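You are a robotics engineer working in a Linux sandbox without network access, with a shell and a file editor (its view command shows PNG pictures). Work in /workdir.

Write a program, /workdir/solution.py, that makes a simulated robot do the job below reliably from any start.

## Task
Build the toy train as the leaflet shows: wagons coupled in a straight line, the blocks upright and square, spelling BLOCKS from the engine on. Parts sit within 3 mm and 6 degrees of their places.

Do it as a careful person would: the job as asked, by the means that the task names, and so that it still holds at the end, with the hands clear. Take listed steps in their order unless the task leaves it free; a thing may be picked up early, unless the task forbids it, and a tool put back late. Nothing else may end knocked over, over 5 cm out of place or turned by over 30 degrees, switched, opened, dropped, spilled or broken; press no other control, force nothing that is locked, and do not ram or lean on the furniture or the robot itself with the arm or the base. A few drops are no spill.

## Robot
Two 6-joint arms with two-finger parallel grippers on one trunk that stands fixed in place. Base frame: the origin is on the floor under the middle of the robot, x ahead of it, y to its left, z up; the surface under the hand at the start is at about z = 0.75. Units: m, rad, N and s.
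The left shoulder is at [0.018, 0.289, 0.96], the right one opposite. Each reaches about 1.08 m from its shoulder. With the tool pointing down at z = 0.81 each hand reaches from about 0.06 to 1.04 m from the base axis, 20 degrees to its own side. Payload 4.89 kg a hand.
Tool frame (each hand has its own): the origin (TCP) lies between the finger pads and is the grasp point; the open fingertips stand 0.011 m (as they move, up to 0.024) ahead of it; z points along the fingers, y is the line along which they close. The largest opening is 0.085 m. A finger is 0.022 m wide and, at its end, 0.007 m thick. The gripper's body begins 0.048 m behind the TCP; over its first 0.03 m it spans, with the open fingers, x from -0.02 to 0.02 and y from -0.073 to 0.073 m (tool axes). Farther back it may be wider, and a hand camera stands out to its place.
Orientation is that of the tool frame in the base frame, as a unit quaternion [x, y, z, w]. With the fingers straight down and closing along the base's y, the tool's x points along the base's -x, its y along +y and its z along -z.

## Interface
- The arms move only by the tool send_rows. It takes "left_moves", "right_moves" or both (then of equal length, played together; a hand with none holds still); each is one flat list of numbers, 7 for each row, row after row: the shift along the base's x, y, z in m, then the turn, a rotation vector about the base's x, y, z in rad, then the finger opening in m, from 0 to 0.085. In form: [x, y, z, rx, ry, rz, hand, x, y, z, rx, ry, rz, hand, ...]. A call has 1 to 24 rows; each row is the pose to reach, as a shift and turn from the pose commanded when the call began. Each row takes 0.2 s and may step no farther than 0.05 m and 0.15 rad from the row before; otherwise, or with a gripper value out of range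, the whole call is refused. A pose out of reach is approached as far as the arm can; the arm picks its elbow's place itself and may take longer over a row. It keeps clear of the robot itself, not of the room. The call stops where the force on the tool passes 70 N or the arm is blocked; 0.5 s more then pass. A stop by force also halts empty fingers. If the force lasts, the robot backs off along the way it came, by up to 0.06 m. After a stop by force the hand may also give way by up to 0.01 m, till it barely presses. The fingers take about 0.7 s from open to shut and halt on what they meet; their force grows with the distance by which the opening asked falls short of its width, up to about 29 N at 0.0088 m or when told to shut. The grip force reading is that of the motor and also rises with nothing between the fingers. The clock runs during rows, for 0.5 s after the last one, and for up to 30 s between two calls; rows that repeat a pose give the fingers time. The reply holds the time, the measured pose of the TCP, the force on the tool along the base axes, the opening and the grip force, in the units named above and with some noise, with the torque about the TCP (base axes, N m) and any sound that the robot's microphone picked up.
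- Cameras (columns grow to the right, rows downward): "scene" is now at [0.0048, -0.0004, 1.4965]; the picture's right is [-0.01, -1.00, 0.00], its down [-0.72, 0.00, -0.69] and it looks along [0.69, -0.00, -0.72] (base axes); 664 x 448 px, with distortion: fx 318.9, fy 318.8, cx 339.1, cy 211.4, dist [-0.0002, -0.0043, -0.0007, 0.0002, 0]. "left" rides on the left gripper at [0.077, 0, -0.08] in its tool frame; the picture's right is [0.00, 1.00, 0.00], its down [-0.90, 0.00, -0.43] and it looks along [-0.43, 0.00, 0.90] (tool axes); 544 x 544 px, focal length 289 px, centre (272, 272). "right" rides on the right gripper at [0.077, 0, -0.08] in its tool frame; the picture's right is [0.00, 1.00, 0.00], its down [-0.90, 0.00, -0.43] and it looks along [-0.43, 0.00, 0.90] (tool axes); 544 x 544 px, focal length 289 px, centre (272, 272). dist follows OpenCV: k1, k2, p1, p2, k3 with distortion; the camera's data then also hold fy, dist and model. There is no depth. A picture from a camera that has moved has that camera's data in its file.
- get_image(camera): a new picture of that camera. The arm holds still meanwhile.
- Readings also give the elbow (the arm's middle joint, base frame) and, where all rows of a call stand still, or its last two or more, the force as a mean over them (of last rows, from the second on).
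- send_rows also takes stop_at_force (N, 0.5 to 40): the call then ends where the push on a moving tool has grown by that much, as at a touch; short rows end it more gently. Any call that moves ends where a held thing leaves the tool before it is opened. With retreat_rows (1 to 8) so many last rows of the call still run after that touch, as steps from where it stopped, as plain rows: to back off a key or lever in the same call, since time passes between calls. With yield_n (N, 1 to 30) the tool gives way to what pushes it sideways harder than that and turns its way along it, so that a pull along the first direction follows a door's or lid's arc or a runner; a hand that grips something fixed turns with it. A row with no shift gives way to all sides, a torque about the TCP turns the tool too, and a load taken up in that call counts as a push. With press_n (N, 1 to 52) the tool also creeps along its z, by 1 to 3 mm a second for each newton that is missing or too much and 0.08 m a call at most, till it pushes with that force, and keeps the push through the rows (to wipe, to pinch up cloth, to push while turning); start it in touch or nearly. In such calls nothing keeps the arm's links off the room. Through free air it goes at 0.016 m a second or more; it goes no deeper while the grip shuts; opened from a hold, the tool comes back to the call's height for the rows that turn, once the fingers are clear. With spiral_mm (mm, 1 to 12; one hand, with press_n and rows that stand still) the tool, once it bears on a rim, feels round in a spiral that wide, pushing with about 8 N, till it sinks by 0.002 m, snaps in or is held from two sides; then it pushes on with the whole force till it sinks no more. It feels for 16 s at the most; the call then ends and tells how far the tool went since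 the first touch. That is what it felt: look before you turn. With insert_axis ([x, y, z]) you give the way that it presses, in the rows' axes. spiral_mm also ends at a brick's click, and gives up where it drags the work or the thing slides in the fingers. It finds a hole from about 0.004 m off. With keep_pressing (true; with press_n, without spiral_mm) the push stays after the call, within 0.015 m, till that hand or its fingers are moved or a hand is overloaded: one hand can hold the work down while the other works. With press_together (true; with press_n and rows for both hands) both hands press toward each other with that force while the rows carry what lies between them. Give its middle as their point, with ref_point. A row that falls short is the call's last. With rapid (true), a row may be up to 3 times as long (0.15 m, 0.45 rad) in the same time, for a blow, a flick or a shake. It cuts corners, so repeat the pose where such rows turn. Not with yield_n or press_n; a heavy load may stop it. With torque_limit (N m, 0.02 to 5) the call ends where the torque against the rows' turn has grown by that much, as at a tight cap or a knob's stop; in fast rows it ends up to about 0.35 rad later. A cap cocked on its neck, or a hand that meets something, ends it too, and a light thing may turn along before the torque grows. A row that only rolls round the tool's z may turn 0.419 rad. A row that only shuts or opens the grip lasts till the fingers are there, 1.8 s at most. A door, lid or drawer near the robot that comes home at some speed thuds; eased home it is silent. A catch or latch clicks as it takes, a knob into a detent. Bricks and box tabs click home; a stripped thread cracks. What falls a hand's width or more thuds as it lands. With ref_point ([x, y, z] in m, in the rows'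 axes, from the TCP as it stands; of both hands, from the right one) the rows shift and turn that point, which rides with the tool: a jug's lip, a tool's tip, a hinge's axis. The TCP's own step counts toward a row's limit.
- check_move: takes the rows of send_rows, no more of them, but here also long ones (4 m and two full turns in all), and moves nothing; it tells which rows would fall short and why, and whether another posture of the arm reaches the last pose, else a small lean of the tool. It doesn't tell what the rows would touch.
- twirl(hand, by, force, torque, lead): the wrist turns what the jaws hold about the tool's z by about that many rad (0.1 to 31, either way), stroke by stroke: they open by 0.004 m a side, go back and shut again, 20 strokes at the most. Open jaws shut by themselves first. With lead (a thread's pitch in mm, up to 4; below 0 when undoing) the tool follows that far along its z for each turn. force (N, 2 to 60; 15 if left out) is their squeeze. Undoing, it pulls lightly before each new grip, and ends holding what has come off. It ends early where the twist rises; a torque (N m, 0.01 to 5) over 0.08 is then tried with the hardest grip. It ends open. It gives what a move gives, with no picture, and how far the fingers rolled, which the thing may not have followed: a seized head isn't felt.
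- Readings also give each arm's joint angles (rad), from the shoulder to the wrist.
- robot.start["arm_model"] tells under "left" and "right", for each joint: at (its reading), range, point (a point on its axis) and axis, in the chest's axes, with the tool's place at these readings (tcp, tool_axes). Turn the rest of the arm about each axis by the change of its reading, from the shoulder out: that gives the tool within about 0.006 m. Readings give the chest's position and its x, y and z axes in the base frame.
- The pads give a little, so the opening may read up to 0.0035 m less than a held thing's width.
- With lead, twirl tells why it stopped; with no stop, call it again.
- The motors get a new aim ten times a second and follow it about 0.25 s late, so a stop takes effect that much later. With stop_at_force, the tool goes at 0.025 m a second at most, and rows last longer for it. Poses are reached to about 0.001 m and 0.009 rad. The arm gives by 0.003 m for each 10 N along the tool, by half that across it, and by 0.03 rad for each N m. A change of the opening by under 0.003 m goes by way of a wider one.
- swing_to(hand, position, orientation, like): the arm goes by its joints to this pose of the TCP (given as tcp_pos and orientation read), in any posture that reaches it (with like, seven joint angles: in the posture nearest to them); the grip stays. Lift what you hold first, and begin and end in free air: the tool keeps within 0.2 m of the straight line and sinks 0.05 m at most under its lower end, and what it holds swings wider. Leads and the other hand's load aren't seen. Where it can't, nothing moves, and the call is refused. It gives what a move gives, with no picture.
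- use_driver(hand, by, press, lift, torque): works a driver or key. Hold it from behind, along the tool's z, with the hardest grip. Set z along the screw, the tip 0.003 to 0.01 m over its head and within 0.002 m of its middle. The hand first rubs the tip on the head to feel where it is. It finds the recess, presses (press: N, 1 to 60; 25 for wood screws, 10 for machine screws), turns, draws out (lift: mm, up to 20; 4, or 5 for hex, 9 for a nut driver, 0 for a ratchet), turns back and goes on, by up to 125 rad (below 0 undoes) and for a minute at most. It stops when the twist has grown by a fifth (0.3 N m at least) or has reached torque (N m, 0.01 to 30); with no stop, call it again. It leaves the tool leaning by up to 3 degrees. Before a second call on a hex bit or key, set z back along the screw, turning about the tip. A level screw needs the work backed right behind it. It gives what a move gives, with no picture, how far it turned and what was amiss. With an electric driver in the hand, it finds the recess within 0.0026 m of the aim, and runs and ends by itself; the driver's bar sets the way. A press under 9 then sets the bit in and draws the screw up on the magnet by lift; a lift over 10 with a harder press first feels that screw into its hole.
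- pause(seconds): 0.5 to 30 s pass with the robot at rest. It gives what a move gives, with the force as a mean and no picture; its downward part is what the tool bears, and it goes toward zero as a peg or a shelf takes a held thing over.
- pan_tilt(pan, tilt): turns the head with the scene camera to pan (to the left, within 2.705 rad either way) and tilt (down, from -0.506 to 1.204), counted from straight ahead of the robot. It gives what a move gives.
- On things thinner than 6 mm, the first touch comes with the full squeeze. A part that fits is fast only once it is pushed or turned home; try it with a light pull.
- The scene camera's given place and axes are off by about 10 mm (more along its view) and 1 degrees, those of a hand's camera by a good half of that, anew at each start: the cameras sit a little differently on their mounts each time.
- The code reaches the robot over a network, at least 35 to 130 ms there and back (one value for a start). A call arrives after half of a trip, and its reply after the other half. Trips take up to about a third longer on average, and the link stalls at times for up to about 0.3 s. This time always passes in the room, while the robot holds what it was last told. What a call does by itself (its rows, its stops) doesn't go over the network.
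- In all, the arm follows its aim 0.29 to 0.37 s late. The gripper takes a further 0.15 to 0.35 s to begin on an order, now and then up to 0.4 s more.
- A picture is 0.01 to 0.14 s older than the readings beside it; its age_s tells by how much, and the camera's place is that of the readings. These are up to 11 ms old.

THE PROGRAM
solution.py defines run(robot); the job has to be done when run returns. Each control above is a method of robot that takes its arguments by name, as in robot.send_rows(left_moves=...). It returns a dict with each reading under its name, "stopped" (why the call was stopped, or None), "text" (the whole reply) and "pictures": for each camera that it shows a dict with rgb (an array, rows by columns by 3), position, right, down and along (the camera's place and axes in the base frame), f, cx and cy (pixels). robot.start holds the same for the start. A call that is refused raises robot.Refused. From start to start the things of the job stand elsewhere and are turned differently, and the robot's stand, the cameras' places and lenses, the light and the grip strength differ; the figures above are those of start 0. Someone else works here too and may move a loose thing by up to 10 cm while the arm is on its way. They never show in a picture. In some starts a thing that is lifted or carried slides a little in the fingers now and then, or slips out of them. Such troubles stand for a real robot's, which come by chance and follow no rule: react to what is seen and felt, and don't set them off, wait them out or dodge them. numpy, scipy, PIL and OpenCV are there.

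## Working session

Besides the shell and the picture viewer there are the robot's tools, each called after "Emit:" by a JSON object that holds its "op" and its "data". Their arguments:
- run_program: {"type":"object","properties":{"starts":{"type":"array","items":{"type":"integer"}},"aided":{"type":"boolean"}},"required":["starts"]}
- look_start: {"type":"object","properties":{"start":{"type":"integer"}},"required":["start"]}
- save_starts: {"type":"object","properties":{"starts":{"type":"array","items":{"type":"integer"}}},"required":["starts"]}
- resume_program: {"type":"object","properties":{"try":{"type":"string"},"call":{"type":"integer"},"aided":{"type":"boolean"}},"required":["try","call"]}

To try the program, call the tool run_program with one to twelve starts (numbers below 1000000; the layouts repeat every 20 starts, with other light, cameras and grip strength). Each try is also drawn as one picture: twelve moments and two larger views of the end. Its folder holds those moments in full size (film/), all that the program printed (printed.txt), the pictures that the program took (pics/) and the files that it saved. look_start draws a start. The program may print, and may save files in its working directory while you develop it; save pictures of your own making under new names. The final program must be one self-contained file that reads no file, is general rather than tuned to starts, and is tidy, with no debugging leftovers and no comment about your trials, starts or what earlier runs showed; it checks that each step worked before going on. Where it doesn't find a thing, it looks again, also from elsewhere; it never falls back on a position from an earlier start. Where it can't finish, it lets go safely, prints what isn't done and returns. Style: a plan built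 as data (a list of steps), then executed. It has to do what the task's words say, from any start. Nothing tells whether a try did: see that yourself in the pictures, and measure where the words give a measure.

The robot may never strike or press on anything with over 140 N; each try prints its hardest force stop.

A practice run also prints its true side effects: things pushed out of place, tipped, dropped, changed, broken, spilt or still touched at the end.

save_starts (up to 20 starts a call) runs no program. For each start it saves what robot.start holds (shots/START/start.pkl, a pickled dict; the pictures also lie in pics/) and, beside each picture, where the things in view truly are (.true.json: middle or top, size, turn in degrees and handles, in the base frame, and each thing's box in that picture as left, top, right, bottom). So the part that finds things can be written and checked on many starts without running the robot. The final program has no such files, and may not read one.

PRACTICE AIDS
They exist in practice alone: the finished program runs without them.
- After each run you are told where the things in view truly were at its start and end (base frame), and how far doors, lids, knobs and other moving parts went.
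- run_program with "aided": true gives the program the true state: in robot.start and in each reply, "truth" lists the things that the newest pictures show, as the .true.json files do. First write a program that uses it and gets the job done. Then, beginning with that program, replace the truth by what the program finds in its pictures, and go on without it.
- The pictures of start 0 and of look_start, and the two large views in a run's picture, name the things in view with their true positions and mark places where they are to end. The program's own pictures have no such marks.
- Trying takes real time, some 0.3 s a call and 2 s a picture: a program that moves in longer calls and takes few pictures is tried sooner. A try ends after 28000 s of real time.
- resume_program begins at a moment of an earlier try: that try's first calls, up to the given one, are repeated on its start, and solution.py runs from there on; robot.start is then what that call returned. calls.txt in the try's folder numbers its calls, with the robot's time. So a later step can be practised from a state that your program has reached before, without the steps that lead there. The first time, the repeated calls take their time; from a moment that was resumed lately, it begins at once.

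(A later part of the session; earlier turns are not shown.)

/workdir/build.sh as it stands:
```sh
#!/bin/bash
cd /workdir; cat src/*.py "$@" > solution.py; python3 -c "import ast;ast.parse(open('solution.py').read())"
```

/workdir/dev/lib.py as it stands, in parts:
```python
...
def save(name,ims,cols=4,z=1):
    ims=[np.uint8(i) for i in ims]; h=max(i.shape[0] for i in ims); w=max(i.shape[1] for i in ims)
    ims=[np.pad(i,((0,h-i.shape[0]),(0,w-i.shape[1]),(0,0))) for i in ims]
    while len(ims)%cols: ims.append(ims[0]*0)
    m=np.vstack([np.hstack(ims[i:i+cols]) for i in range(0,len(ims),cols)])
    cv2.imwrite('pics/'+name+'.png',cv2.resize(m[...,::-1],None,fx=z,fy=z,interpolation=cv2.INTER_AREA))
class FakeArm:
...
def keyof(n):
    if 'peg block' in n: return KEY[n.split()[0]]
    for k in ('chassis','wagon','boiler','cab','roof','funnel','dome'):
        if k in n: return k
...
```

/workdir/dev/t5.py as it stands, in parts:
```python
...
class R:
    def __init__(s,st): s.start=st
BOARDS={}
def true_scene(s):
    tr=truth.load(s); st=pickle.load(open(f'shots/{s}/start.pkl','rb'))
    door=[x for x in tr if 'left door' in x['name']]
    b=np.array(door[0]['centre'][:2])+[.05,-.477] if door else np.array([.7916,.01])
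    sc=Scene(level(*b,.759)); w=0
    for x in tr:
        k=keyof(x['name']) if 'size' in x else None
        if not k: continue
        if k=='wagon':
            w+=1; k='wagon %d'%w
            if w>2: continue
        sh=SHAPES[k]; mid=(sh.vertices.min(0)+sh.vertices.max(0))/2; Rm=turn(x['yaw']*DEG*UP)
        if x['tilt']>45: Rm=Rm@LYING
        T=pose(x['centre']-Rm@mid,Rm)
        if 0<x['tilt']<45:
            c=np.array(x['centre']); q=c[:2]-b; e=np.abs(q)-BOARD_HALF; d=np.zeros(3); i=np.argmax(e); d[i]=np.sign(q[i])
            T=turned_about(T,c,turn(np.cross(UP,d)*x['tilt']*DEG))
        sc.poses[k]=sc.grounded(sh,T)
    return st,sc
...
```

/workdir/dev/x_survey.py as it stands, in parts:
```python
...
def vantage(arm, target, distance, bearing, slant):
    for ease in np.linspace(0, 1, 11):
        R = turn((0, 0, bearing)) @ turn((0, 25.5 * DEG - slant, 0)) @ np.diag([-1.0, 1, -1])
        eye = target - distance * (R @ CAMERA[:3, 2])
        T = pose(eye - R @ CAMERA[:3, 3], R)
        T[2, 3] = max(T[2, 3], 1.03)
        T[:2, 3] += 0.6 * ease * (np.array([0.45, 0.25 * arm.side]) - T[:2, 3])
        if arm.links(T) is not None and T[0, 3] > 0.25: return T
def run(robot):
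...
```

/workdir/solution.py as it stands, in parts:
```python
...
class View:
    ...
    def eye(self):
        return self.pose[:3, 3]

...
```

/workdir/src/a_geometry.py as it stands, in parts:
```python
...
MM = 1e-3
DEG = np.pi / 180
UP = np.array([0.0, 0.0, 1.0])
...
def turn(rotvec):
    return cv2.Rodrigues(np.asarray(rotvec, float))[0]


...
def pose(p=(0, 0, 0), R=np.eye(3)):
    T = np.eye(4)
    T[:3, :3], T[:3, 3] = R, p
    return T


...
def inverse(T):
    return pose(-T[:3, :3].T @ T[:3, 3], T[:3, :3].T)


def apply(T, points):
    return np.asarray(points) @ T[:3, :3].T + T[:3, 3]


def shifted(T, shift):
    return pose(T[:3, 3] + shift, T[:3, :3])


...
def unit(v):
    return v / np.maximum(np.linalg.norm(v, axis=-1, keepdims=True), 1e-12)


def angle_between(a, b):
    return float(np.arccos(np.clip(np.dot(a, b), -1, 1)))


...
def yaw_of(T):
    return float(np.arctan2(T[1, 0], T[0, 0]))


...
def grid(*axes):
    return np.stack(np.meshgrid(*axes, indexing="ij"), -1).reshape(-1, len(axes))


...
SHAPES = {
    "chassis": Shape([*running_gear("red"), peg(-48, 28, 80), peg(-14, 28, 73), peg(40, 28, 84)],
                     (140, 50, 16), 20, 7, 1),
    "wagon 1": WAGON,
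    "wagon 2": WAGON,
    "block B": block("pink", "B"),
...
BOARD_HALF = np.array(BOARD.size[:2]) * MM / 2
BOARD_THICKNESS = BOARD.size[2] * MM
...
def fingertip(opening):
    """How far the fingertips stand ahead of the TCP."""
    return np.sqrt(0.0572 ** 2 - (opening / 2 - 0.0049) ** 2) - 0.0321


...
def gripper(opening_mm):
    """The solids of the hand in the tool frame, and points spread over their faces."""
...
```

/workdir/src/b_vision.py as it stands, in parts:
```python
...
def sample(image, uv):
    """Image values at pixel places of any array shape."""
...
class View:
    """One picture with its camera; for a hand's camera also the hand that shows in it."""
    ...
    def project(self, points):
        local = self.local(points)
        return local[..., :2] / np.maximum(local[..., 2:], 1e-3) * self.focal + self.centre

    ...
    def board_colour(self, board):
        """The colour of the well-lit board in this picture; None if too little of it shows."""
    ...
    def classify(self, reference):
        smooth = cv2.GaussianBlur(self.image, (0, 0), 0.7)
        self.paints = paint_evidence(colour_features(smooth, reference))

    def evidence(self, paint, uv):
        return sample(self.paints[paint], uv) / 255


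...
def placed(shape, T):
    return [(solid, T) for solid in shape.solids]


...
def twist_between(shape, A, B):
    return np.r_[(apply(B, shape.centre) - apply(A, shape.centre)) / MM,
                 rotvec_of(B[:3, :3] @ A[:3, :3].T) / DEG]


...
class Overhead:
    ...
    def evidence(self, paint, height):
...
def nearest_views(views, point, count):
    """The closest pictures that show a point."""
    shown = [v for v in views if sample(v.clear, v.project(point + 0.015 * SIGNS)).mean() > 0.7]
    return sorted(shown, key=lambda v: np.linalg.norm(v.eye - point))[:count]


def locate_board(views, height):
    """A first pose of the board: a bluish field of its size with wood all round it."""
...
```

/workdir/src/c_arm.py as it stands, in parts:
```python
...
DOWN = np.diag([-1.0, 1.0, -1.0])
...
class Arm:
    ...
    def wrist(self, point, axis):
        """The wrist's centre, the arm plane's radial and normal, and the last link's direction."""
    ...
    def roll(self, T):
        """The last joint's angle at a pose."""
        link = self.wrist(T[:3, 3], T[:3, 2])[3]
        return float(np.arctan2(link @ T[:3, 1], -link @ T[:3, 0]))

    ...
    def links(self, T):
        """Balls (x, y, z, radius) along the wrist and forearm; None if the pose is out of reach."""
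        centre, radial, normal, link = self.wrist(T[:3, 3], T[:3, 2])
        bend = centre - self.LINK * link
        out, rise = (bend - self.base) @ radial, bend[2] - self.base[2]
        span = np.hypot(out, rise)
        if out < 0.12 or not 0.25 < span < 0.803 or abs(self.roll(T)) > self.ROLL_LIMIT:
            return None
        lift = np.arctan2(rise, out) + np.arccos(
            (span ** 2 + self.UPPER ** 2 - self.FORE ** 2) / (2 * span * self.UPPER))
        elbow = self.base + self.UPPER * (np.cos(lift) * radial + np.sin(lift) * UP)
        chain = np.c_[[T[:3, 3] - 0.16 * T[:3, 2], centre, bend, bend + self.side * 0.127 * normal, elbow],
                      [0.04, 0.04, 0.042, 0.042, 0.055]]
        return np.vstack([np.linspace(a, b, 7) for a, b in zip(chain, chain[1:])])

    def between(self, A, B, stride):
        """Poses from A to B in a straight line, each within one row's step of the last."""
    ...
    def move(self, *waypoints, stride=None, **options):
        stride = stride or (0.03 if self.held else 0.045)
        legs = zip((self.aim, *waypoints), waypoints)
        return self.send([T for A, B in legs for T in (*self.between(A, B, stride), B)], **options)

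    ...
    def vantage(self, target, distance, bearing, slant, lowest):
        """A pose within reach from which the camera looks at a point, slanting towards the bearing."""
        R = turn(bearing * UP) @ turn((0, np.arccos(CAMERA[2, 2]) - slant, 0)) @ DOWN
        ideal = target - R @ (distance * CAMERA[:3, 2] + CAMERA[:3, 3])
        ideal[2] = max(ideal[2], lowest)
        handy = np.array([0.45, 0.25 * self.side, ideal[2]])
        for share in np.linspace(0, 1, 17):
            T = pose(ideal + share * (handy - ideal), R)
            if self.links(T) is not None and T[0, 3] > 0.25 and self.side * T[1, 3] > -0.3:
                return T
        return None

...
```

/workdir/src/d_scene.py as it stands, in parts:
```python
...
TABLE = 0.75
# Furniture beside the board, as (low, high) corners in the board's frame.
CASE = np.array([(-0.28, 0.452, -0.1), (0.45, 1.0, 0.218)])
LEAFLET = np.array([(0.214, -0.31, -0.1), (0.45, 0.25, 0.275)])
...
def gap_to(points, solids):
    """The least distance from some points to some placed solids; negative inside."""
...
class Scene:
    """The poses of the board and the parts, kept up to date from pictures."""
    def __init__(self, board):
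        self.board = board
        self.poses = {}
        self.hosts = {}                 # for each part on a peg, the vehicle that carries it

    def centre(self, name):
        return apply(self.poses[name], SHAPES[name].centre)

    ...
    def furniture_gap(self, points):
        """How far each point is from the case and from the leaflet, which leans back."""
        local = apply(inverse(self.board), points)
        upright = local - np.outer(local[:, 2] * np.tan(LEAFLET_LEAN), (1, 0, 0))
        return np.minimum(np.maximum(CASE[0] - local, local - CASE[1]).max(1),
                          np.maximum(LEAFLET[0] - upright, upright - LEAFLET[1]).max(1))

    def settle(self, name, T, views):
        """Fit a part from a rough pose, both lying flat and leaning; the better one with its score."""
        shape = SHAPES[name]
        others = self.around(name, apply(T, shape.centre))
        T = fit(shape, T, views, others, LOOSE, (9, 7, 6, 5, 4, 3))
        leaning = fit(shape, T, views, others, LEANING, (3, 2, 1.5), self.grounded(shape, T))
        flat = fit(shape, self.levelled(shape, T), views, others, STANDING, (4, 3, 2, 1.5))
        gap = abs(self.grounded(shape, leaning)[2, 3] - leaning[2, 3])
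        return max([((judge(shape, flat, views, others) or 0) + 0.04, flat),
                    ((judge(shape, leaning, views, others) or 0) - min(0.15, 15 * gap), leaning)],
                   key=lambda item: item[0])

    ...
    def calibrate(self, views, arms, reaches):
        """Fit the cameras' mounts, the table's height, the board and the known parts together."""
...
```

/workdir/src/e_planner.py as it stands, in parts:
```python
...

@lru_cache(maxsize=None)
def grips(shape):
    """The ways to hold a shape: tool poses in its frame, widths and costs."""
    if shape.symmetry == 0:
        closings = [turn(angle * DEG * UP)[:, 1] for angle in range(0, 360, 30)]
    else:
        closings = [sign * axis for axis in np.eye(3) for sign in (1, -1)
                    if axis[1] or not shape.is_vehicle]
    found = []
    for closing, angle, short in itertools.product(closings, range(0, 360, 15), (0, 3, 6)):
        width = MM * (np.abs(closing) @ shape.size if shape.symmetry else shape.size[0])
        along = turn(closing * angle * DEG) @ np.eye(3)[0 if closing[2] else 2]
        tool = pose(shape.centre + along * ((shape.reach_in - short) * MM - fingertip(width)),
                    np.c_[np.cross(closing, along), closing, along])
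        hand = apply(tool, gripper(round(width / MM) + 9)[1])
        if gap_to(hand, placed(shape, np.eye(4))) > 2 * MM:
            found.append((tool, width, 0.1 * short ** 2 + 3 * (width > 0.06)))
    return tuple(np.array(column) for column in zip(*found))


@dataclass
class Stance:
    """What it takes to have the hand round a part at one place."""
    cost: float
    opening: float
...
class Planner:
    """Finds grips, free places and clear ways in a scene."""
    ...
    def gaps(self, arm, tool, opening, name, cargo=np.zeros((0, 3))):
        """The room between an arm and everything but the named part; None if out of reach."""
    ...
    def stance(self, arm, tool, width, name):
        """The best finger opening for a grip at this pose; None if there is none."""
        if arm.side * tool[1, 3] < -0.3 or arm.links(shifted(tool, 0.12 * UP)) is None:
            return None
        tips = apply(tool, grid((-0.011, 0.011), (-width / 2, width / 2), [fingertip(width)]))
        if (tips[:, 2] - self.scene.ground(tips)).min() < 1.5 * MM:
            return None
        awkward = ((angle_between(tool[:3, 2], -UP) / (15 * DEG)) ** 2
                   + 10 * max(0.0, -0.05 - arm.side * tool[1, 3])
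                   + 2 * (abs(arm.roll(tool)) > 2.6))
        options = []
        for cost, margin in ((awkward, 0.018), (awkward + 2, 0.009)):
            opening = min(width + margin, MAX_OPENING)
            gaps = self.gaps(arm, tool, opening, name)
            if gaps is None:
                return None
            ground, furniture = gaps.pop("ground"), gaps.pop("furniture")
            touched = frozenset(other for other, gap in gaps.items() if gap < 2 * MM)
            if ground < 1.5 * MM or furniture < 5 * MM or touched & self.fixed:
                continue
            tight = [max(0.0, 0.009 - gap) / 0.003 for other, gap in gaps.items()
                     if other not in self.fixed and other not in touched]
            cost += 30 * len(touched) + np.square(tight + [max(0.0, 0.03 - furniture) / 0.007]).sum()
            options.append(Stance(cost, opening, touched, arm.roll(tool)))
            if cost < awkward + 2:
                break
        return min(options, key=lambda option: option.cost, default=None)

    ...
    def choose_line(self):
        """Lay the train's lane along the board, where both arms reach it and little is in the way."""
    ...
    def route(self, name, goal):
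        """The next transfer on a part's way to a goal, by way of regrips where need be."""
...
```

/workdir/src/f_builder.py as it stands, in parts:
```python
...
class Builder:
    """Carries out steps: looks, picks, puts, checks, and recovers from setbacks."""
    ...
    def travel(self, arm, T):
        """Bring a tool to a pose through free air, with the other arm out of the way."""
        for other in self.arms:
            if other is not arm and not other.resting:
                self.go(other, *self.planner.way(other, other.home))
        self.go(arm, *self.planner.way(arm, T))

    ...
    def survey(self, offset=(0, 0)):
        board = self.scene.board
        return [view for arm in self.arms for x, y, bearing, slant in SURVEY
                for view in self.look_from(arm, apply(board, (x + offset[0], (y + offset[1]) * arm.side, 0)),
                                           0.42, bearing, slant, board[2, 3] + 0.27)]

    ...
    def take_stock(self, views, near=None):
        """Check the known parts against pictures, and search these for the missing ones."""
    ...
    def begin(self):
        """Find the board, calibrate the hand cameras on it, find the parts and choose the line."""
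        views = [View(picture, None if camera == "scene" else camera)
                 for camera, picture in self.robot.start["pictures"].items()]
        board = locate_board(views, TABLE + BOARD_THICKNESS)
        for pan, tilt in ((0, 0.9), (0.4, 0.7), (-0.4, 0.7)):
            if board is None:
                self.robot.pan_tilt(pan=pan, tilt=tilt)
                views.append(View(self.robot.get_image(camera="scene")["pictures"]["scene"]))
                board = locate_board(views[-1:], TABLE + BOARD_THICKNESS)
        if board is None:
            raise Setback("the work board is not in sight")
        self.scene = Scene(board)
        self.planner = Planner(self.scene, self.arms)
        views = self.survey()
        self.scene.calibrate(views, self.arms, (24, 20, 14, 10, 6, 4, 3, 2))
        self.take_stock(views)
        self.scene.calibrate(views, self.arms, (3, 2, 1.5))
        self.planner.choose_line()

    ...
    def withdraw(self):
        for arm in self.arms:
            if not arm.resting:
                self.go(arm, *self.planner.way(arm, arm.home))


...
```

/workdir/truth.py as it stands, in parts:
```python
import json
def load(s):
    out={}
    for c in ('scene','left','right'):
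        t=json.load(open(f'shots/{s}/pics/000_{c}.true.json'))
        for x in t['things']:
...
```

```bash
cd /workdir && export OMP_NUM_THREADS=1 OPENBLAS_NUM_THREADS=1; cat > dev/t6.py <<'E'
__name__='x'
exec(open('/workdir/dev/t5.py').read())
for x in truth.load(4):
    if not keyof(x['name']) : print({k:v for k,v in x.items() if k!='box'})
for s,n in((1,'funnel'),(4,'roof'),(12,'roof'),(13,'cab'),(15,'roof'),(10,'funnel'),(14,'dome'),(6,'cab'),(13,'boiler')):
    st,sc=true_scene(s); print(s,n,(sc.centre(n)-sc.board[:3,3]).round(3),round(yaw_of(sc.poses[n])/DEG),sc.board[:2,3])
st,sc=true_scene(17); B=Builder(R(st)); B.scene=sc; P=B.planner=Planner(sc,B.arms); P.choose_line()
m=P.route('chassis',P.line); a=m.arm; A=shifted(sc.poses['chassis']@m.hold,.15*UP); Bq=shifted(m.target@m.hold,.15*UP)
print(a.roll(a.aim),a.roll(A),a.roll(Bq),a.aim[:3,3],A[:3,3])
for X,Y in((a.aim,A),(A,Bq)):
  for T in a.between(X,Y,.05)[::3]:
    g=P.gaps(a,T,.05,'chassis'); print(T[:3,3].round(2),round(a.roll(T),2),g and {k:round(v,3) for k,v in g.items()})
E
python3 dev/t6.py
```

```text
{'name': 'base tier left door', 'centre': [0.557, 0.482, 0.871], 'handles': [[0.65, 0.48, 0.871]], 'moves': 'turns', 'axis': [0.0, 0.0, -1.0], 'pivot': [0.453, 0.482, 0.79], 'now': 0.0, 'shut_open': [0.0, 150.0]}
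{'name': 'base tier door frame', 'centre': [0.666, 0.482, 0.846], 'handles': [[0.666, 0.482, 0.963]], 'moves': 'turns', 'axis': [1.0, 0.0, 0.0], 'pivot': [0.666, 0.482, 0.768], 'now': 90.0, 'shut_open': [0.0, 90.0]}
1 funnel [ 0.262 -0.058  0.007] -125 [ 0.654 -0.048]
4 roof [0.199 0.217 0.008] -162 [0.607 0.005]
12 roof [0.105 0.411 0.008] -127 [ 0.781 -0.09 ]
13 cab [0.235 0.271 0.014] 72 [0.689 0.105]
15 roof [0.035 0.418 0.008] 155 [ 0.631 -0.09 ]
10 funnel [0.083 0.429 0.016] -109 [ 0.681 -0.04 ]
14 dome [0.012 0.42  0.011] -110 [0.681 0.06 ]
6 cab [0.132 0.422 0.023] 88 [ 0.631 -0.04 ]
13 boiler [0.055 0.419 0.017] 179 [0.689 0.105]
-0.1656851087421443 0.7525715134961409 -1.787769427230997 [0.6405 0.1881 1.0727] [ 0.49849494 -0.04773777  0.94345212]
[0.63 0.17 1.06] -0.08 {'ground': np.float64(0.28), 'furniture': np.float64(0.174)}
[0.59 0.1  1.03] 0.17 {'ground': np.float64(0.245), 'furniture': np.float64(0.241)}
[0.55 0.04 0.99] 0.42 {'ground': np.float64(0.21), 'furniture': np.float64(0.213)}
[ 0.51 -0.03  0.96] 0.67 {'ground': np.float64(0.175), 'furniture': np.float64(0.202)}
[ 0.5  -0.04  0.94] 0.64 {'ground': np.float64(0.163), 'furniture': np.float64(0.21)}
[ 0.5  -0.01  0.94] 0.31 {'ground': np.float64(0.163), 'furniture': np.float64(0.193)}
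[0.51 0.02 0.94] -0.02 {'ground': np.float64(0.163), 'furniture': np.float64(0.189)}
[0.51 0.05 0.94] -0.35 {'ground': np.float64(0.163), 'furniture': np.float64(0.166)}
[0.52 0.08 0.94] -0.68 {'ground': np.float64(0.163), 'furniture': np.float64(0.166)}
[0.52 0.11 0.94] -1.01 {'ground': np.float64(0.163), 'furniture': np.float64(0.166)}
[0.53 0.14 0.94] -1.35 {'ground': np.float64(0.163), 'furniture': np.float64(0.166)}
[0.53 0.17 0.94] -1.68 {'ground': np.float64(0.163), 'furniture': np.float64(0.166)}
```

```bash
cd /workdir && export OMP_NUM_THREADS=1 OPENBLAS_NUM_THREADS=1; cat > dev/t6.py <<'E'
__name__='x'
exec(open('/workdir/dev/t5.py').read())
out={}
for s in range(20):
    st=pickle.load(open(f'shots/{s}/start.pkl','rb'))
    b=locate_board([View(p,None if c=='scene' else c) for c,p in st['pictures'].items()],.759)[:2,3]
    q=np.round((b-[.592,-.0897])/.05)*.05+[.592,-.0897]; out[s]=q
    d=[x for x in truth.load(s) if 'door frame' in x['name']]
    print(s,q.round(3),(b-q).round(3),d and (np.array(d[0]['pivot'])-np.r_[q,0]).round(3),d and d[0]['handles'][0][2])
pickle.dump(out,open('dev/boards.pkl','wb'))
E
python3 dev/t6.py
```

```text
0 [0.792 0.01 ] [-0.006  0.004] [] []
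1 [ 0.742 -0.04 ] [-0.01  -0.018] [-0.029  0.465  0.768] 0.963
2 [0.692 0.01 ] [-0.002 -0.002] [] []
3 [ 0.792 -0.04 ] [0.012 0.012] [] []
4 [0.642 0.01 ] [ 0.    -0.002] [0.024 0.472 0.768] 0.963
5 [0.742 0.01 ] [ 0.002 -0.014] [-0.015  0.474  0.768] 0.963
6 [ 0.642 -0.04 ] [-0.006  0.012] [0.048 0.477 0.768] 0.963
7 [ 0.692 -0.04 ] [-0.002  0.006] [] []
8 [0.792 0.06 ] [ 0.   -0.01] [] []
9 [0.742 0.06 ] [-0.004 -0.004] [0.048 0.477 0.768] 0.963
10 [ 0.692 -0.09 ] [0.004 0.02 ] [0.048 0.527 0.768] 0.963
11 [0.792 0.01 ] [ 0.006 -0.002] [0.048 0.477 0.768] 0.963
12 [ 0.792 -0.09 ] [ 0.006 -0.004] [] []
13 [0.742 0.11 ] [-0.004  0.006] [0.006 0.471 0.768] 0.963
14 [0.692 0.06 ] [-0.008  0.008] [] []
15 [ 0.642 -0.09 ] [ 0.006 -0.01 ] [0.048 0.477 0.768] 0.963
16 [0.692 0.01 ] [ 0.004 -0.008] [] []
17 [ 0.642 -0.04 ] [-0.012 -0.   ] [0.048 0.477 0.768] 0.963
18 [0.642 0.06 ] [-0.006 -0.01 ] [] []
19 [0.642 0.11 ] [-0.018 -0.012] [] []
```

```bash
cd /workdir && export OMP_NUM_THREADS=1 OPENBLAS_NUM_THREADS=1; cat > dev/t7.py <<'E'
exec(open('/workdir/dev/lib.py').read())
ims=[]
for s in (15,):
    b,out=pickle.load(open(f'runs/005_start{s}/survey.pkl','rb'))
    views=[View(p,h) for h,p in out]
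    for v in views: v.classify(v.board_colour(b))
    sc=Scene(b); arms=[FakeArm('left'),FakeArm('right')]
    sc.calibrate(views,arms,(24,20,14,10,6,4,3,2))
    for i,(u0,v0) in ((0,(344,60)),(2,(130,300)),(4,(0,0)),(5,(320,150))):
        v=views[i]; z=4; im=cv2.resize(np.uint8(v.image),None,fx=z,fy=z,interpolation=cv2.INTER_CUBIC)
        for y,zz,c in((.452,-.009,(255,0,0)),(.477,-.009,(0,255,0)),(.477,.204,(0,0,255)),(.452,.204,(255,0,255))):
            for p in v.project(apply(sc.board,grid(np.arange(-.25,.35,.025),[y],[zz]))): cv2.circle(im,tuple((p*z+1.5).astype(int)),3,c,-1)
        ims.append(im[v0*z:v0*z+860,u0*z:u0*z+900])
save('m',ims,2,.9)
E
python3 dev/t7.py
```

```text
(no output)
```

View /workdir/pics/m.png

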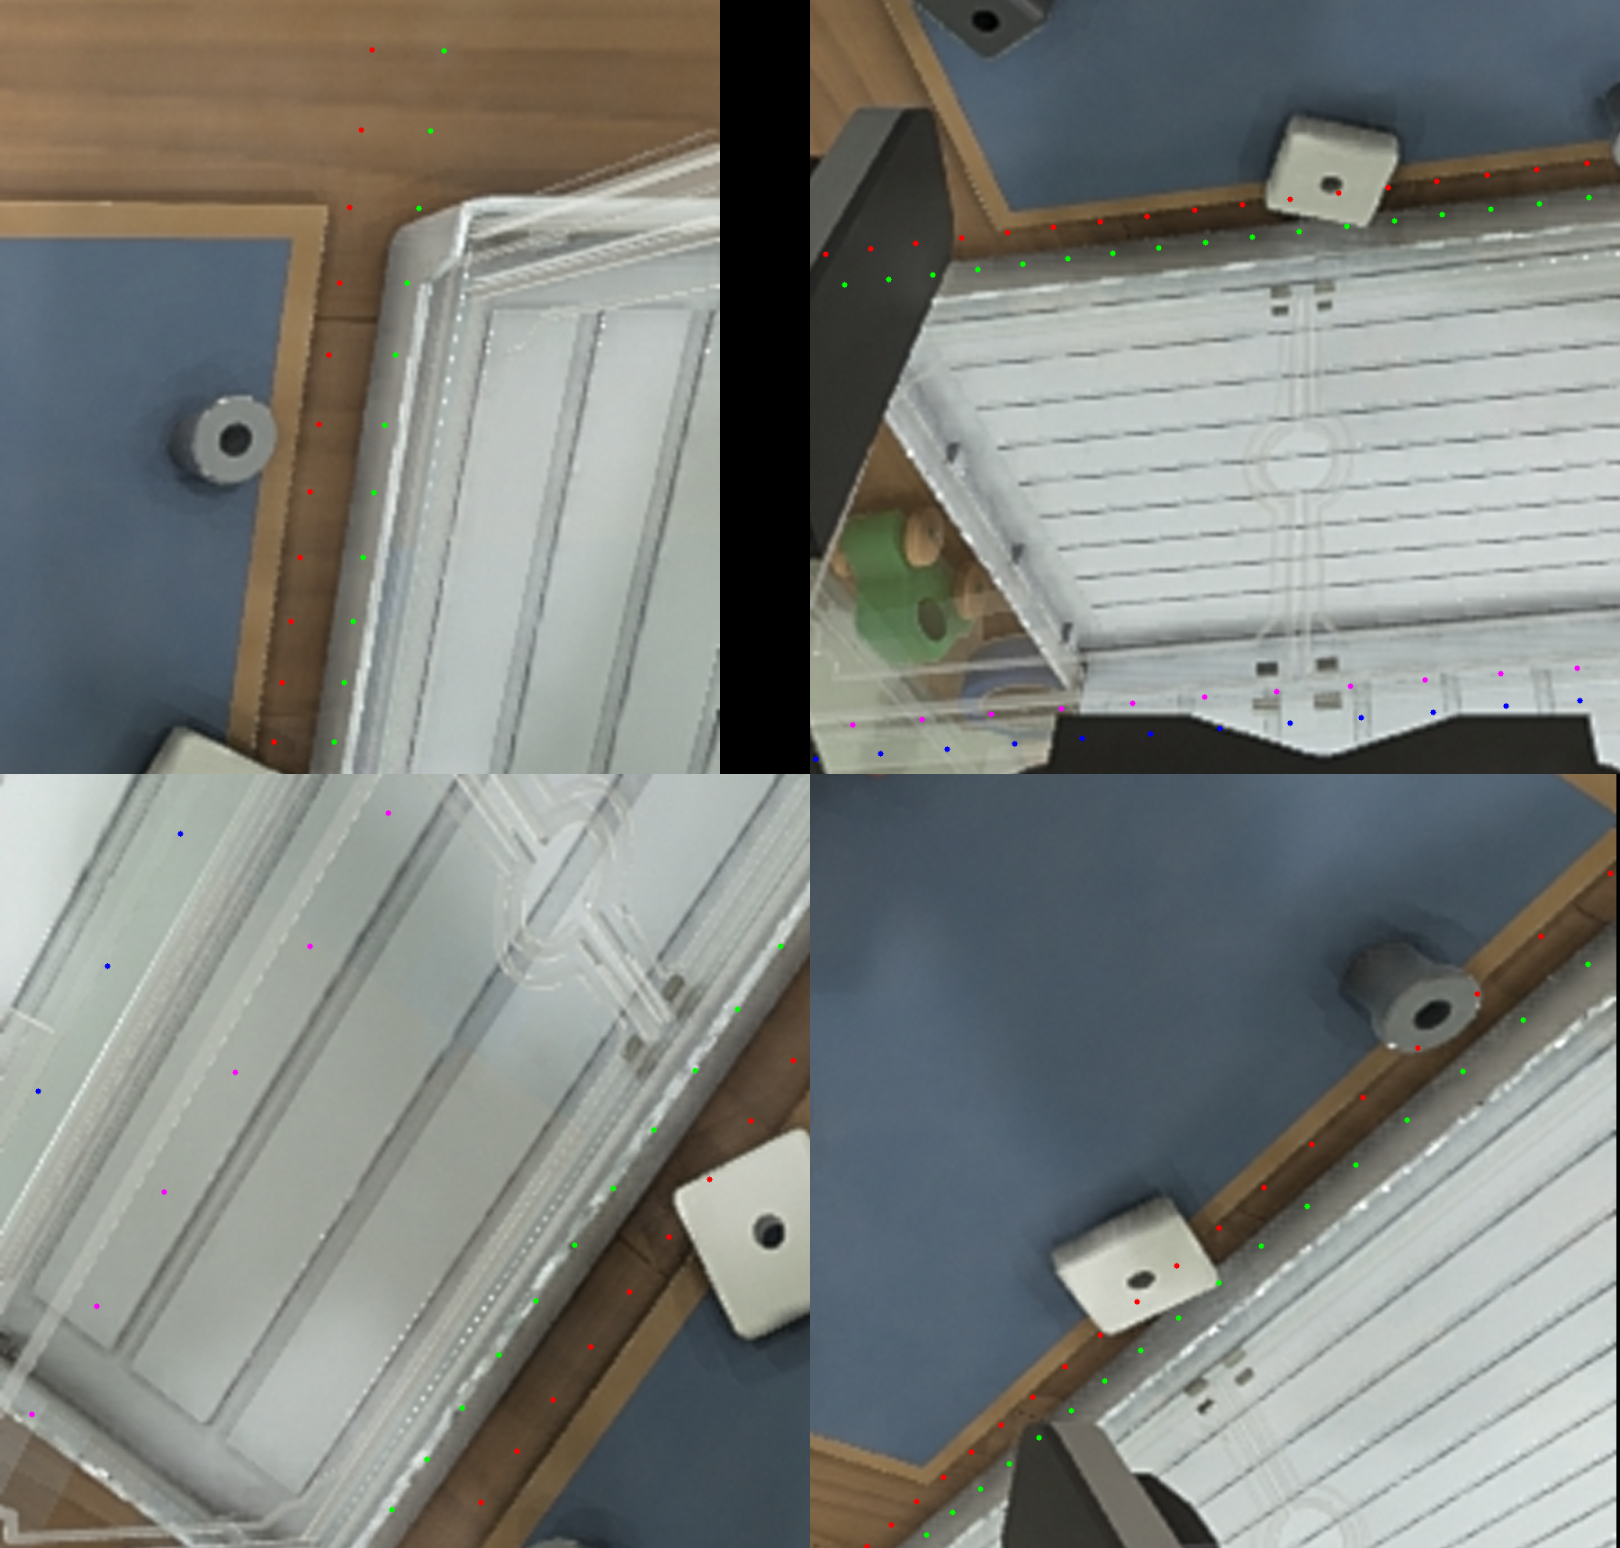

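```bash
cd /workdir && export OMP_NUM_THREADS=1 OPENBLAS_NUM_THREADS=1; python3 - <<'E'
s=open('src/d_scene.py').read()
s=s.replace('''# Furniture beside the board, as (low, high) corners in the board's frame.
''','''# The room kept free for the furniture beside the board, as (low, high) corners in its frame.
''')
s=s.replace('''        self.poses = {}
        self.hosts''','''        self.case = CASE.copy()
        self.poses = {}
        self.hosts''')
s=s.replace("np.maximum(CASE[0] - local, local - CASE[1])","np.maximum(self.case[0] - local, local - self.case[1])")
s=s.replace('''    def settle(self''','''    def measure_case(self, views):
        """Find where the pale foot of the clear case begins on the table."""
        ys = np.arange(BOARD_HALF[1] + 0.008, BOARD_HALF[1] + 0.08, MM)
        points = apply(self.board, grid(ys, np.linspace(-0.12, 0.12, 25), [-BOARD_THICKNESS]))
        starts = []
        for view in nearest_views(views, points.mean(0), 4):
            uv = view.project(points)
            shown = sample(view.clear, uv).reshape(len(ys), -1).all(0)
            wooden = (view.evidence("table", uv) + view.evidence("wood", uv)).reshape(len(ys), -1)
            if shown.sum() > 8 and apply(inverse(self.board), view.eye)[1] < ys[0] - 0.03:
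                pale = np.median(wooden[:, shown], axis=1) < 0.5
                starts.append(ys[-1 - np.argmin(pale[::-1])] if not pale.all() else ys[0])
        if starts:
            self.case[0, 1] = np.median(starts)

    def settle(self''')
open('src/d_scene.py','w').write(s)
s=open('src/f_builder.py').read()
s=s.replace('''        self.take_stock(views)
        self.scene.calibrate(views, self.arms, (3''','''        self.scene.measure_case(views)
        self.take_stock(views)
        self.scene.calibrate(views, self.arms, (3''')
open('src/f_builder.py','w').write(s)
s=open('dev/t5.py').read()
s=s.replace("BOARDS={}","BOARDS=pickle.load(open('dev/boards.pkl','rb')); BOARDS[10]=BOARDS[10]+[0,.05]")
s=s.replace("    b=np.array(door[0]['centre'][:2])+[.05,-.477] if door else np.array([.7916,.01])","    b=BOARDS[s]")
s=s.replace("w=0\n","w=0; sc.case[0,1]=door[0]['centre'][1]-b[1]-.008 if door else .468\n")
open('dev/t5.py','w').write(s)
E
cat > dev/t6.py <<'E'
__name__='x'
exec(open('/workdir/dev/t5.py').read())
for s in (0,2,9,15):
    b,out=pickle.load(open(f'runs/005_start{s}/survey.pkl','rb'))
    views=[View(p,h) for h,p in out]
    for v in views: v.classify(v.board_colour(b))
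    sc=Scene(b); arms=[FakeArm('left'),FakeArm('right')]
    sc.calibrate(views,arms,(24,20,14,10,6,4,3,2)); sc.measure_case(views); print(s,sc.case[0,1])
st,sc=true_scene(17); B=Builder(R(st)); B.scene=sc; P=B.planner=Planner(sc,B.arms); P.choose_line()
m=P.route('chassis',P.line); a=m.arm; A=shifted(sc.poses['chassis']@m.hold,.15*UP); Bq=shifted(m.target@m.hold,.15*UP)
cargo=apply(inverse(m.hold),SHAPES['chassis'].skin)
for T in a.between(A,Bq,.05)[::6]:
    g=P.gaps(a,T,.05,'chassis',apply(T,cargo)); print(T[:3,3].round(2),round(a.roll(T),2),g and {k:round(v,3) for k,v in g.items()})
E
python3 dev/t6.py;  python3 dev/t5.py 17 16
```

```text
0 0.448
2 0.448
9 0.448
15 0.448
[ 0.5  -0.04  0.94] 0.64 {'ground': np.float64(0.15), 'furniture': np.float64(0.217)}
[0.51 0.02 0.94] -0.02 {'ground': np.float64(0.15), 'furniture': np.float64(0.194)}
[0.52 0.08 0.94] -0.68 {'ground': np.float64(0.15), 'furniture': np.float64(0.166)}
[0.53 0.14 0.94] -1.35 {'ground': np.float64(0.15), 'furniture': np.float64(0.166)}
chassis: the left arm has no clear way
17 14 line [0.53 0.18] 3s *cab:r 5 chassis:l 2 FAIL
chassis: the right arm has no clear way
16 14 line [0.56 0.19] 4s *dome:l 1 chassis:r 3 FAIL
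```

```bash
cd /workdir && export OMP_NUM_THREADS=1 OPENBLAS_NUM_THREADS=1; python3 - <<'E'
s=open('src/d_scene.py').read()
s=s.replace("grid(ys, np.linspace(-0.12, 0.12, 25), [-BOARD_THICKNESS]))","grid(ys, np.linspace(-0.12, 0.12, 25), [-BOARD_THICKNESS])[:, [1, 0, 2]])")
open('src/d_scene.py','w').write(s)
E
cat >> dev/t6.py <<'E'
print(a.home[:3,3],a.roll(a.home))
for T in a.between(a.home,A,.02)[::3]:
    c,r,n,l=a.wrist(T[:3,3],T[:3,2]); print(T[:3,3].round(2),round(a.roll(T),2),a.links(T) is not None,round((c-.1*l-a.base)@r,3),l.round(2))
E
python3 dev/t6.py
```

```text
0 0.4645
2 0.468
9 0.4675
15 0.467
[ 0.5  -0.04  0.94] 0.64 {'ground': np.float64(0.15), 'furniture': np.float64(0.217)}
[0.51 0.02 0.94] -0.02 {'ground': np.float64(0.15), 'furniture': np.float64(0.194)}
[0.52 0.08 0.94] -0.68 {'ground': np.float64(0.15), 'furniture': np.float64(0.166)}
[0.53 0.14 0.94] -1.35 {'ground': np.float64(0.15), 'furniture': np.float64(0.166)}
[0.3  0.42 1.12] 0.5876390511488081
[0.31 0.4  1.11] 0.59 False 0.109 [0.88 0.48 0.  ]
[0.33 0.35 1.09] 0.61 True 0.144 [0.97 0.24 0.  ]
[0.35 0.3  1.07] 0.63 True 0.186 [1.   0.04 0.  ]
[0.37 0.25 1.05] 0.65 True 0.232 [ 0.99 -0.12  0.  ]
[0.4  0.19 1.03] 0.67 True 0.282 [ 0.97 -0.25  0.  ]
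[0.42 0.14 1.02] 0.69 True 0.332 [ 0.94 -0.35  0.  ]
[0.44 0.09 1.  ] 0.7 True 0.384 [ 0.9  -0.43  0.  ]
[0.46 0.04 0.98] 0.72 True 0.437 [ 0.87 -0.49  0.  ]
[ 0.48 -0.01  0.96] 0.74 True 0.491 [ 0.84 -0.54  0.  ]
```

```bash
cd /workdir && export OMP_NUM_THREADS=1 OPENBLAS_NUM_THREADS=1; sed -i 's/if out < 0.12 or/if out < 0.08 or/' src/c_arm.py; (python3 dev/t5.py 0 1 2 3 4 5 6 7 8 9 > /tmp/a.txt 2>&1 & python3 dev/t5.py 10 11 12 13 14 15 16 17 18 19 > /tmp/b.txt 2>&1; wait; cat /tmp/a.txt /tmp/b.txt | sed -E 's/ [^ *]+:[lr] [0-3]( |$)/ /g; s/ [^ *]+:[lr] [0-3]( |$)/ /g')
```

```text
0 14 line [0.68 0.19] 27s *funnel:l 1 boiler:l 4 roof:l 0 1:l 8(30,30) B:r 1(12,0) O:r 1(15,0) C:l 4(15,15) K:r 20(45,45) 
1 14 line [0.59 0.22] 24s *roof:l 5(15,15) funnel:r 6(15,15) roof:l 3(15,15) *K:r 1 *B:r 1 O:r 0 S:r 2(6,15)
2 14 line [0.68 0.25] 24s *boiler:l 1 chassis:l 2(9,0) dome:l 0 roof:l 9(15,15) *K:l 1 1:l 6(15,15) O:r 0 C:r 1(15,0) 
3 14 line [0.64 0.02] 25s *L:r 1 boiler:l 2(15,15) funnel:l 2(15,15) dome:l 3(15,15) roof:l 4(15,15) 2:r 0(2,0) C:l 14(30,30) 
4 14 line [0.58 0.19] 33s *boiler:l 1 cab:l 2(15,15) funnel:l 2(15,15) dome:l 8(15,15) *2:l 3 L:r 0 S:r 0
5 14 line [0.59 0.19] 31s chassis:l 1(5,0) boiler:l 4 cab:l 2(15,15) funnel:l 4(15,15) dome:l 3(15,15) roof:l 3(15,15) *B:r 1 *O:r 1 O:r 0 
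6 14 line [0.55 0.18] 31s *roof:l 3 boiler:l 12(15,15) cab:l 11(15,15) funnel:l 3(15,15) *C:l 1 L:r 2(10,15) K:r 2(8,15) 
7 14 line [0.59 0.18] 35s cab:l 2(15,15) roof:l 4(15,15) *L:l 1 L:r 0 S:r 0
8 14 line [0.68 0.2 ] 34s *funnel:l 1 *cab:l 1 chassis:l 3(15,15) boiler:l 8(30,30) dome:l 12(30,30) roof:l 10 L:r 4(15,15) S:r 0
9 14 line [0.59 0.18] 17s funnel:l 8(15,15) *B:r 2 O:r 2(11,15) S:r 1(4,15)
10 14 line [0.56 0.18] 27s funnel:l 11(15,15) *O:r 2 L:r 2(7,15) C:l 7 
11 14 line [0.64 0.09] 15s *2:l 3 boiler:l 3(15,15) cab:l 12(15,15) roof:l 4(15,15) L:r 0 C:l 5(15,15) 
roof: there is no way to take the roof
12 14 line [ 0.68 -0.01] 10s boiler:r 5(15,15) cab:l 6(15,15) FAIL
13 14 line [0.59 0.19] 19s chassis:l 1(6,0) boiler:l 16(30,30) funnel:l 5 roof:l 3(15,15) *S:r 2 2:r 2(15,15) L:r 2(21,0) K:r 1(1,15) 
14 14 line [0.57 0.18] 29s *1:l 1 boiler:l 4 funnel:l 8(15,15) dome:l 9(15,15) *L:r 2 O:r 0 C:l 4(15,15) 
roof: there is no way to take the roof
15 14 line [0.6  0.17] 20s boiler:l 3(15,15) funnel:l 5(15,15) FAIL
16 14 line [0.56 0.19] 35s *dome:l 1 funnel:l 12(15,15) roof:l 3(15,15) L:r 0 S:r 0
17 14 line [0.53 0.18] 37s *cab:r 5 funnel:l 5(15,15) *C:r 2 O:r 0 
18 14 line [0.65 0.18] 28s boiler:l 4(15,15) roof:l 3(15,15) L:r 0 C:l 6 
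19 14 line [0.51 0.19] 40s *L:l 1 *cab:l 2 boiler:l 4 dome:l 3(15,15) B:r 1 K:r 0 
```

```bash
cd /workdir && export OMP_NUM_THREADS=1 OPENBLAS_NUM_THREADS=1; python3 - <<'E'
s=open('src/c_arm.py').read()
s=s.replace('''        return np.vstack([np.linspace(a, b, 7) for a, b in zip(chain, chain[1:])])
''','''        balls = np.vstack([np.linspace(a, b, 7) for a, b in zip(chain, chain[1:])])
        other_home = self.home[:2, 3] * (1, -1)
        crowded = np.linalg.norm(np.vstack([balls[:, :2], T[:2, 3]]) - other_home, axis=1).min() < 0.22
        return None if crowded else balls
''')
s=s.replace(" and T[0, 3] > 0.25 and self.side * T[1, 3] > -0.3:"," and T[0, 3] > 0.25:")
open('src/c_arm.py','w').write(s)
s=open('src/e_planner.py').read()
s=s.replace("if arm.side * tool[1, 3] < -0.3 or arm.links(","if arm.links(")
a=s.index('@lru_cache(maxsize=None)\ndef grips'); b=s.index('@dataclass\nclass Stance')
s=s[:a]+'''@lru_cache(maxsize=None)
def grips(shape):
    """The ways to hold a shape: tool poses in its frame, widths and costs."""
    if shape.symmetry == 0:
        closings = [turn(angle * DEG * UP)[:, 1] for angle in range(0, 360, 30)]
    else:
        closings = [sign * axis for axis in np.eye(3) for sign in (1, -1)
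                    if axis[1] or not shape.is_vehicle]
    by_corners = [unit(np.array(c)) for c in itertools.product((1, -1), (1, -1), [0]) if shape.symmetry == 4]
    body = np.vstack([solid.vertices for solid in shape.solids[:1 + (shape.symmetry == 0)]])
    found = []
    for index, closing in enumerate(closings + by_corners):
        width, by_faces = np.ptp(body @ closing), index < len(closings)
        for angle, short in itertools.product((*range(0, 360, 15), 172.5, 187.5), (0, 3, 6)):
            along = turn(closing * angle * DEG) @ np.eye(3)[0 if closing[2] else 2]
            tool = pose(shape.centre + along * ((shape.reach_in - short) * MM - fingertip(width)),
                        np.c_[np.cross(closing, along), closing, along])
            hand = apply(tool, gripper(round(width / MM) + 9)[1])
            if (by_faces or along[2] < -0.9) and gap_to(hand, placed(shape, np.eye(4))) > 2 * MM:
                found.append((tool, width, 0.1 * short ** 2 + 3 * (width > 0.06) + 20 * (not by_faces)))
    return tuple(np.array(column) for column in zip(*found))


'''+s[b:]
open('src/e_planner.py','w').write(s)
E
cat > dev/x_case.py <<'E'


def run(robot):
    B = Builder(robot); B.begin(); sc = B.scene; print('board', sc.board[:3, 3], 'case', sc.case[0])
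    a = B.arms[0]
    for y in (0.476, 0.50, 0.56):
        T = pose(apply(sc.board, (0.0, y, 0.275)), turn(np.pi / 2 * UP) @ DOWN)
        a.opening = 0.0
        B.travel(a, T)
        print(a.move(shifted(T, -0.06 * UP), stride=0.003, stop_at_force=2), 'tip z', a.tool[2, 3] - fingertip(0.0), a.reply['left_contact_force'])
        a.move(T)
    B.withdraw()
E
./build.sh dev/x_case.py; python3 dev/t5.py 12 15
```

```text
12 14 line [ 0.68 -0.01] 44s chassis:r 0 boiler:r 3(8,8) cab:l 6(15,15) funnel:l 0 dome:l 0 roof:l 39(8,8) *O:r 2 *S:r 2 1:r 2(15,15) 2:r 0 B:r 0 L:r 0 O:r 0 C:r 10(30,30) K:r 2(15,7) S:r 0
15 14 line [0.6  0.17] 51s chassis:r 2 boiler:l 2(7,7) cab:l 0 funnel:l 4(8,8) dome:l 0 roof:l 39(15,15) 1:l 1(6,0) *S:r 2 2:r 0 B:r 0 L:r 0 O:r 0 C:r 0 K:r 0 S:r 0
```

Emit:
{"op": "run_program", "data": {"starts": [15]}}

```text
start 15: the program ran to its end; ended at 119 s after 43 calls; force stops 0; side effects: none; picture: runs/006_start15/film.png
truly, at the start (base frame, m): red-wheeled engine chassis middle [0.69, -0.189, 0.801], turned -86.0 degrees; train wagon middle [0.436, -0.051, 0.782], turned 3.0 degrees; train wagon middle [0.718, -0.359, 0.787], turned -156.0 degrees; black boiler middle [0.791, 0.179, 0.776], turned 117.0 degrees; red cab middle [0.516, 0.081, 0.782], turned 4.0 degrees; white roof middle [0.666, 0.328, 0.767], turned 155.0 degrees; grey funnel middle [0.524, 0.312, 0.775], turned -4.0 degrees; gold dome middle [0.677, 0.145, 0.77], turned -104.0 degrees; pink peg block middle [0.447, -0.449, 0.777], turned -166.0 degrees; orange peg block middle [0.53, -0.402, 0.777], turned -74.0 degrees; yellow peg block middle [0.654, -0.475, 0.777], turned 58.0 degrees; green peg block middle [0.708, -0.036, 0.777], turned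 -126.0 degrees; blue peg block middle [0.465, -0.167, 0.777], turned 57.0 degrees; purple peg block middle [0.567, -0.175, 0.777], turned 15.0 degrees; base tier left door middle [0.581, 0.387, 0.871], turned to 0.0 degrees (shut 0.0, open 150.0); base tier door frame middle [0.69, 0.387, 0.846], turned to 90.0 degrees (shut 0.0, open 90.0)
truly, at the end (base frame, m): red-wheeled engine chassis middle [0.69, -0.189, 0.801], turned -86.0 degrees; train wagon middle [0.436, -0.051, 0.782], turned 3.0 degrees; train wagon middle [0.718, -0.359, 0.787], turned -156.0 degrees; black boiler middle [0.791, 0.179, 0.776], turned 117.0 degrees; red cab middle [0.516, 0.081, 0.782], turned 4.0 degrees; white roof middle [0.666, 0.328, 0.767], turned 155.0 degrees; grey funnel middle [0.524, 0.312, 0.775], turned -4.0 degrees; gold dome middle [0.677, 0.145, 0.77], turned -104.0 degrees; pink peg block middle [0.447, -0.449, 0.777], turned -166.0 degrees; orange peg block middle [0.53, -0.402, 0.777], turned -74.0 degrees; yellow peg block middle [0.654, -0.475, 0.777], turned 58.0 degrees; green peg block middle [0.708, -0.036, 0.777], turned -126.0 degrees; blue peg block middle [0.465, -0.167, 0.777], turned 57.0 degrees; purple peg block middle [0.567, -0.175, 0.777], turned 15.0 degrees; base tier left side panel middle [0.455, 0.588, 0.872], turned to 90.0 degrees (shut 0.0, open 90.0); base tier left door middle [0.581, 0.387, 0.871], turned to 0.0 degrees (shut 0.0, open 150.0)
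truly, parts that move: base tier left door turns from 0 (shut) to 150 (open) degrees: 0 at the start, 0 to 0 on the way, 0 at the end; base tier door frame turns from 0 (shut) to 90 (open) degrees: 90 at the start, 90 to 90 on the way, 90 at the end; base tier front snap bead slides from 0 (shut) to 4 (open) mm: 0 at the start, 0 to 0 on the way, 0 at the end; base tier left side panel turns from 0 (shut) to 90 (open) degrees: 90 at the start, 90 to 90 on the way, 90 at the end
board [ 0.64136701 -0.09031834  0.75894509] case [-0.28   0.467 -0.1  ]
stopped in row 18 (left hand): the force on the tool changed by as much as was asked; the commanded pose now lies on the row's line, as far along as the tool got tip z 0.9653440266318017 [-0.6, -0.4, 0.2]
None tip z 0.9483440266318018 [-0.4, 0.1, -0.1]
None tip z 0.9486440266318018 [0.0, 0.4, -0.4]
```

```bash
cd /workdir && sed -i 's/(0.45, 1.0, 0.218)/(0.45, 1.0, 0.209)/' src/d_scene.py && cat > dev/x_log.py <<'E'


import pickle, time, traceback
np.set_printoptions(suppress=True, linewidth=200)
LOGF = open('log.txt', 'w'); PICS = []; STATE = {'calls': 0}
def log(*a): print(*a, file=LOGF, flush=True)
def wrap(cls, name, before=None, after=None):
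    f = getattr(cls, name)
    def g(self, *a, **k):
        c = before(self, *a, **k) if before else None
        r = f(self, *a, **k)
        if after: after(self, r, c, *a, **k)
        return r
    setattr(cls, name, g)
def _send(s, r, c, poses, **o):
    F = np.array(s.reply[s.name + '_contact_force'])
    if r or o or abs(F).max() > 3: log('   send', s.name, o, 't=%.0f' % s.reply['time'], 'z %.4f' % s.tool[2, 3], 'F', F, 'w', s.width, (r or '')[:110])
wrap(Arm, 'send', after=_send)
wrap(Arm, 'set_fingers', after=lambda s, r, c, o: log('   fingers %.4f -> %.4f F' % (o, s.width), s.reply[s.name + '_grasp_force'], s.reply[s.name + '_contact_force']))
wrap(Scene, 'track', lambda s, n, v: s.poses[n], lambda s, r, c, n, v: log('   track', n, r, s.score and round(s.score, 2), twist_between(SHAPES[n], c, s.poses[n]).round(1), len(v)))
wrap(Scene, 'find', None, lambda s, r, c, n, o: log('   find', n, r, r and (round(s.score, 2), s.centre(n).round(4), round(yaw_of(s.poses[n]) / DEG, 1), s.poses[n][2, :3].round(2))))
def _grip(s, r, c, arm, view):
    log('   grip', arm.held, round(s.grip_score, 2), twist_between(SHAPES[arm.held], c, arm.grip).round(1), 'w', arm.width)
wrap(Builder, 'measure_grip', lambda s, arm, view: arm.grip, _grip)
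def _look(s, v, c, arm):
    PICS.append(dict(image=np.uint8(v.image), given=v.given, pose=v.pose, hand=v.hand, width=arm.width, held=arm.held, grip=arm.grip, poses=dict(s.scene.poses), board=s.scene.board, hosts=dict(s.scene.hosts), colour=arm.colour))
    log('  look %d' % (len(PICS) - 1), arm.name, 't=%.0f' % arm.reply['time'], 'aim-tool', ((arm.aim - arm.tool)[:3, 3] / MM).round(1), 'prev err', getattr(s, 'error', np.zeros(0)).round(1))
    s.error = np.zeros(0)
    p = PICS[-1]; p['image'] = cv2.imencode('.png', p['image'])[1]
    pickle.dump(p, open('looks.pkl', 'ab'))
wrap(Builder, 'look', after=_look)
def _pick(s, n, m):
    log('PICK', n, m.arm.name, 'cost %.1f' % m.cost, 'arrives' if m.arrives else 'STAGE %s' % m.target[:3, 3].round(3), 'tilts %.0f %.0f' % (angle_between((s.scene.poses[n] @ m.hold)[:3, 2], -UP) / DEG, angle_between((m.target @ m.hold)[:3, 2], -UP) / DEG), 'at', s.scene.centre(n).round(4))
wrap(Builder, 'pick', _pick)
wrap(Builder, 'put', lambda s, m, st=None: log(' PUT'))
wrap(Builder, 'release', lambda s, a, o: log('   release; left %.1f' % (getattr(s, 'left', 0) / MM), 'err', getattr(s, 'error', np.zeros(0)).round(1)))
wrap(Builder, 'recover', lambda s: log('RECOVER', traceback.format_exc().strip().splitlines()[-1]))
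_run = run
def run(robot):
    t = time.process_time()
    try: _run(robot)
    finally: log('cpu', time.process_time() - t)
E
./build.sh dev/x_log.py
```

```text
(no output)
```

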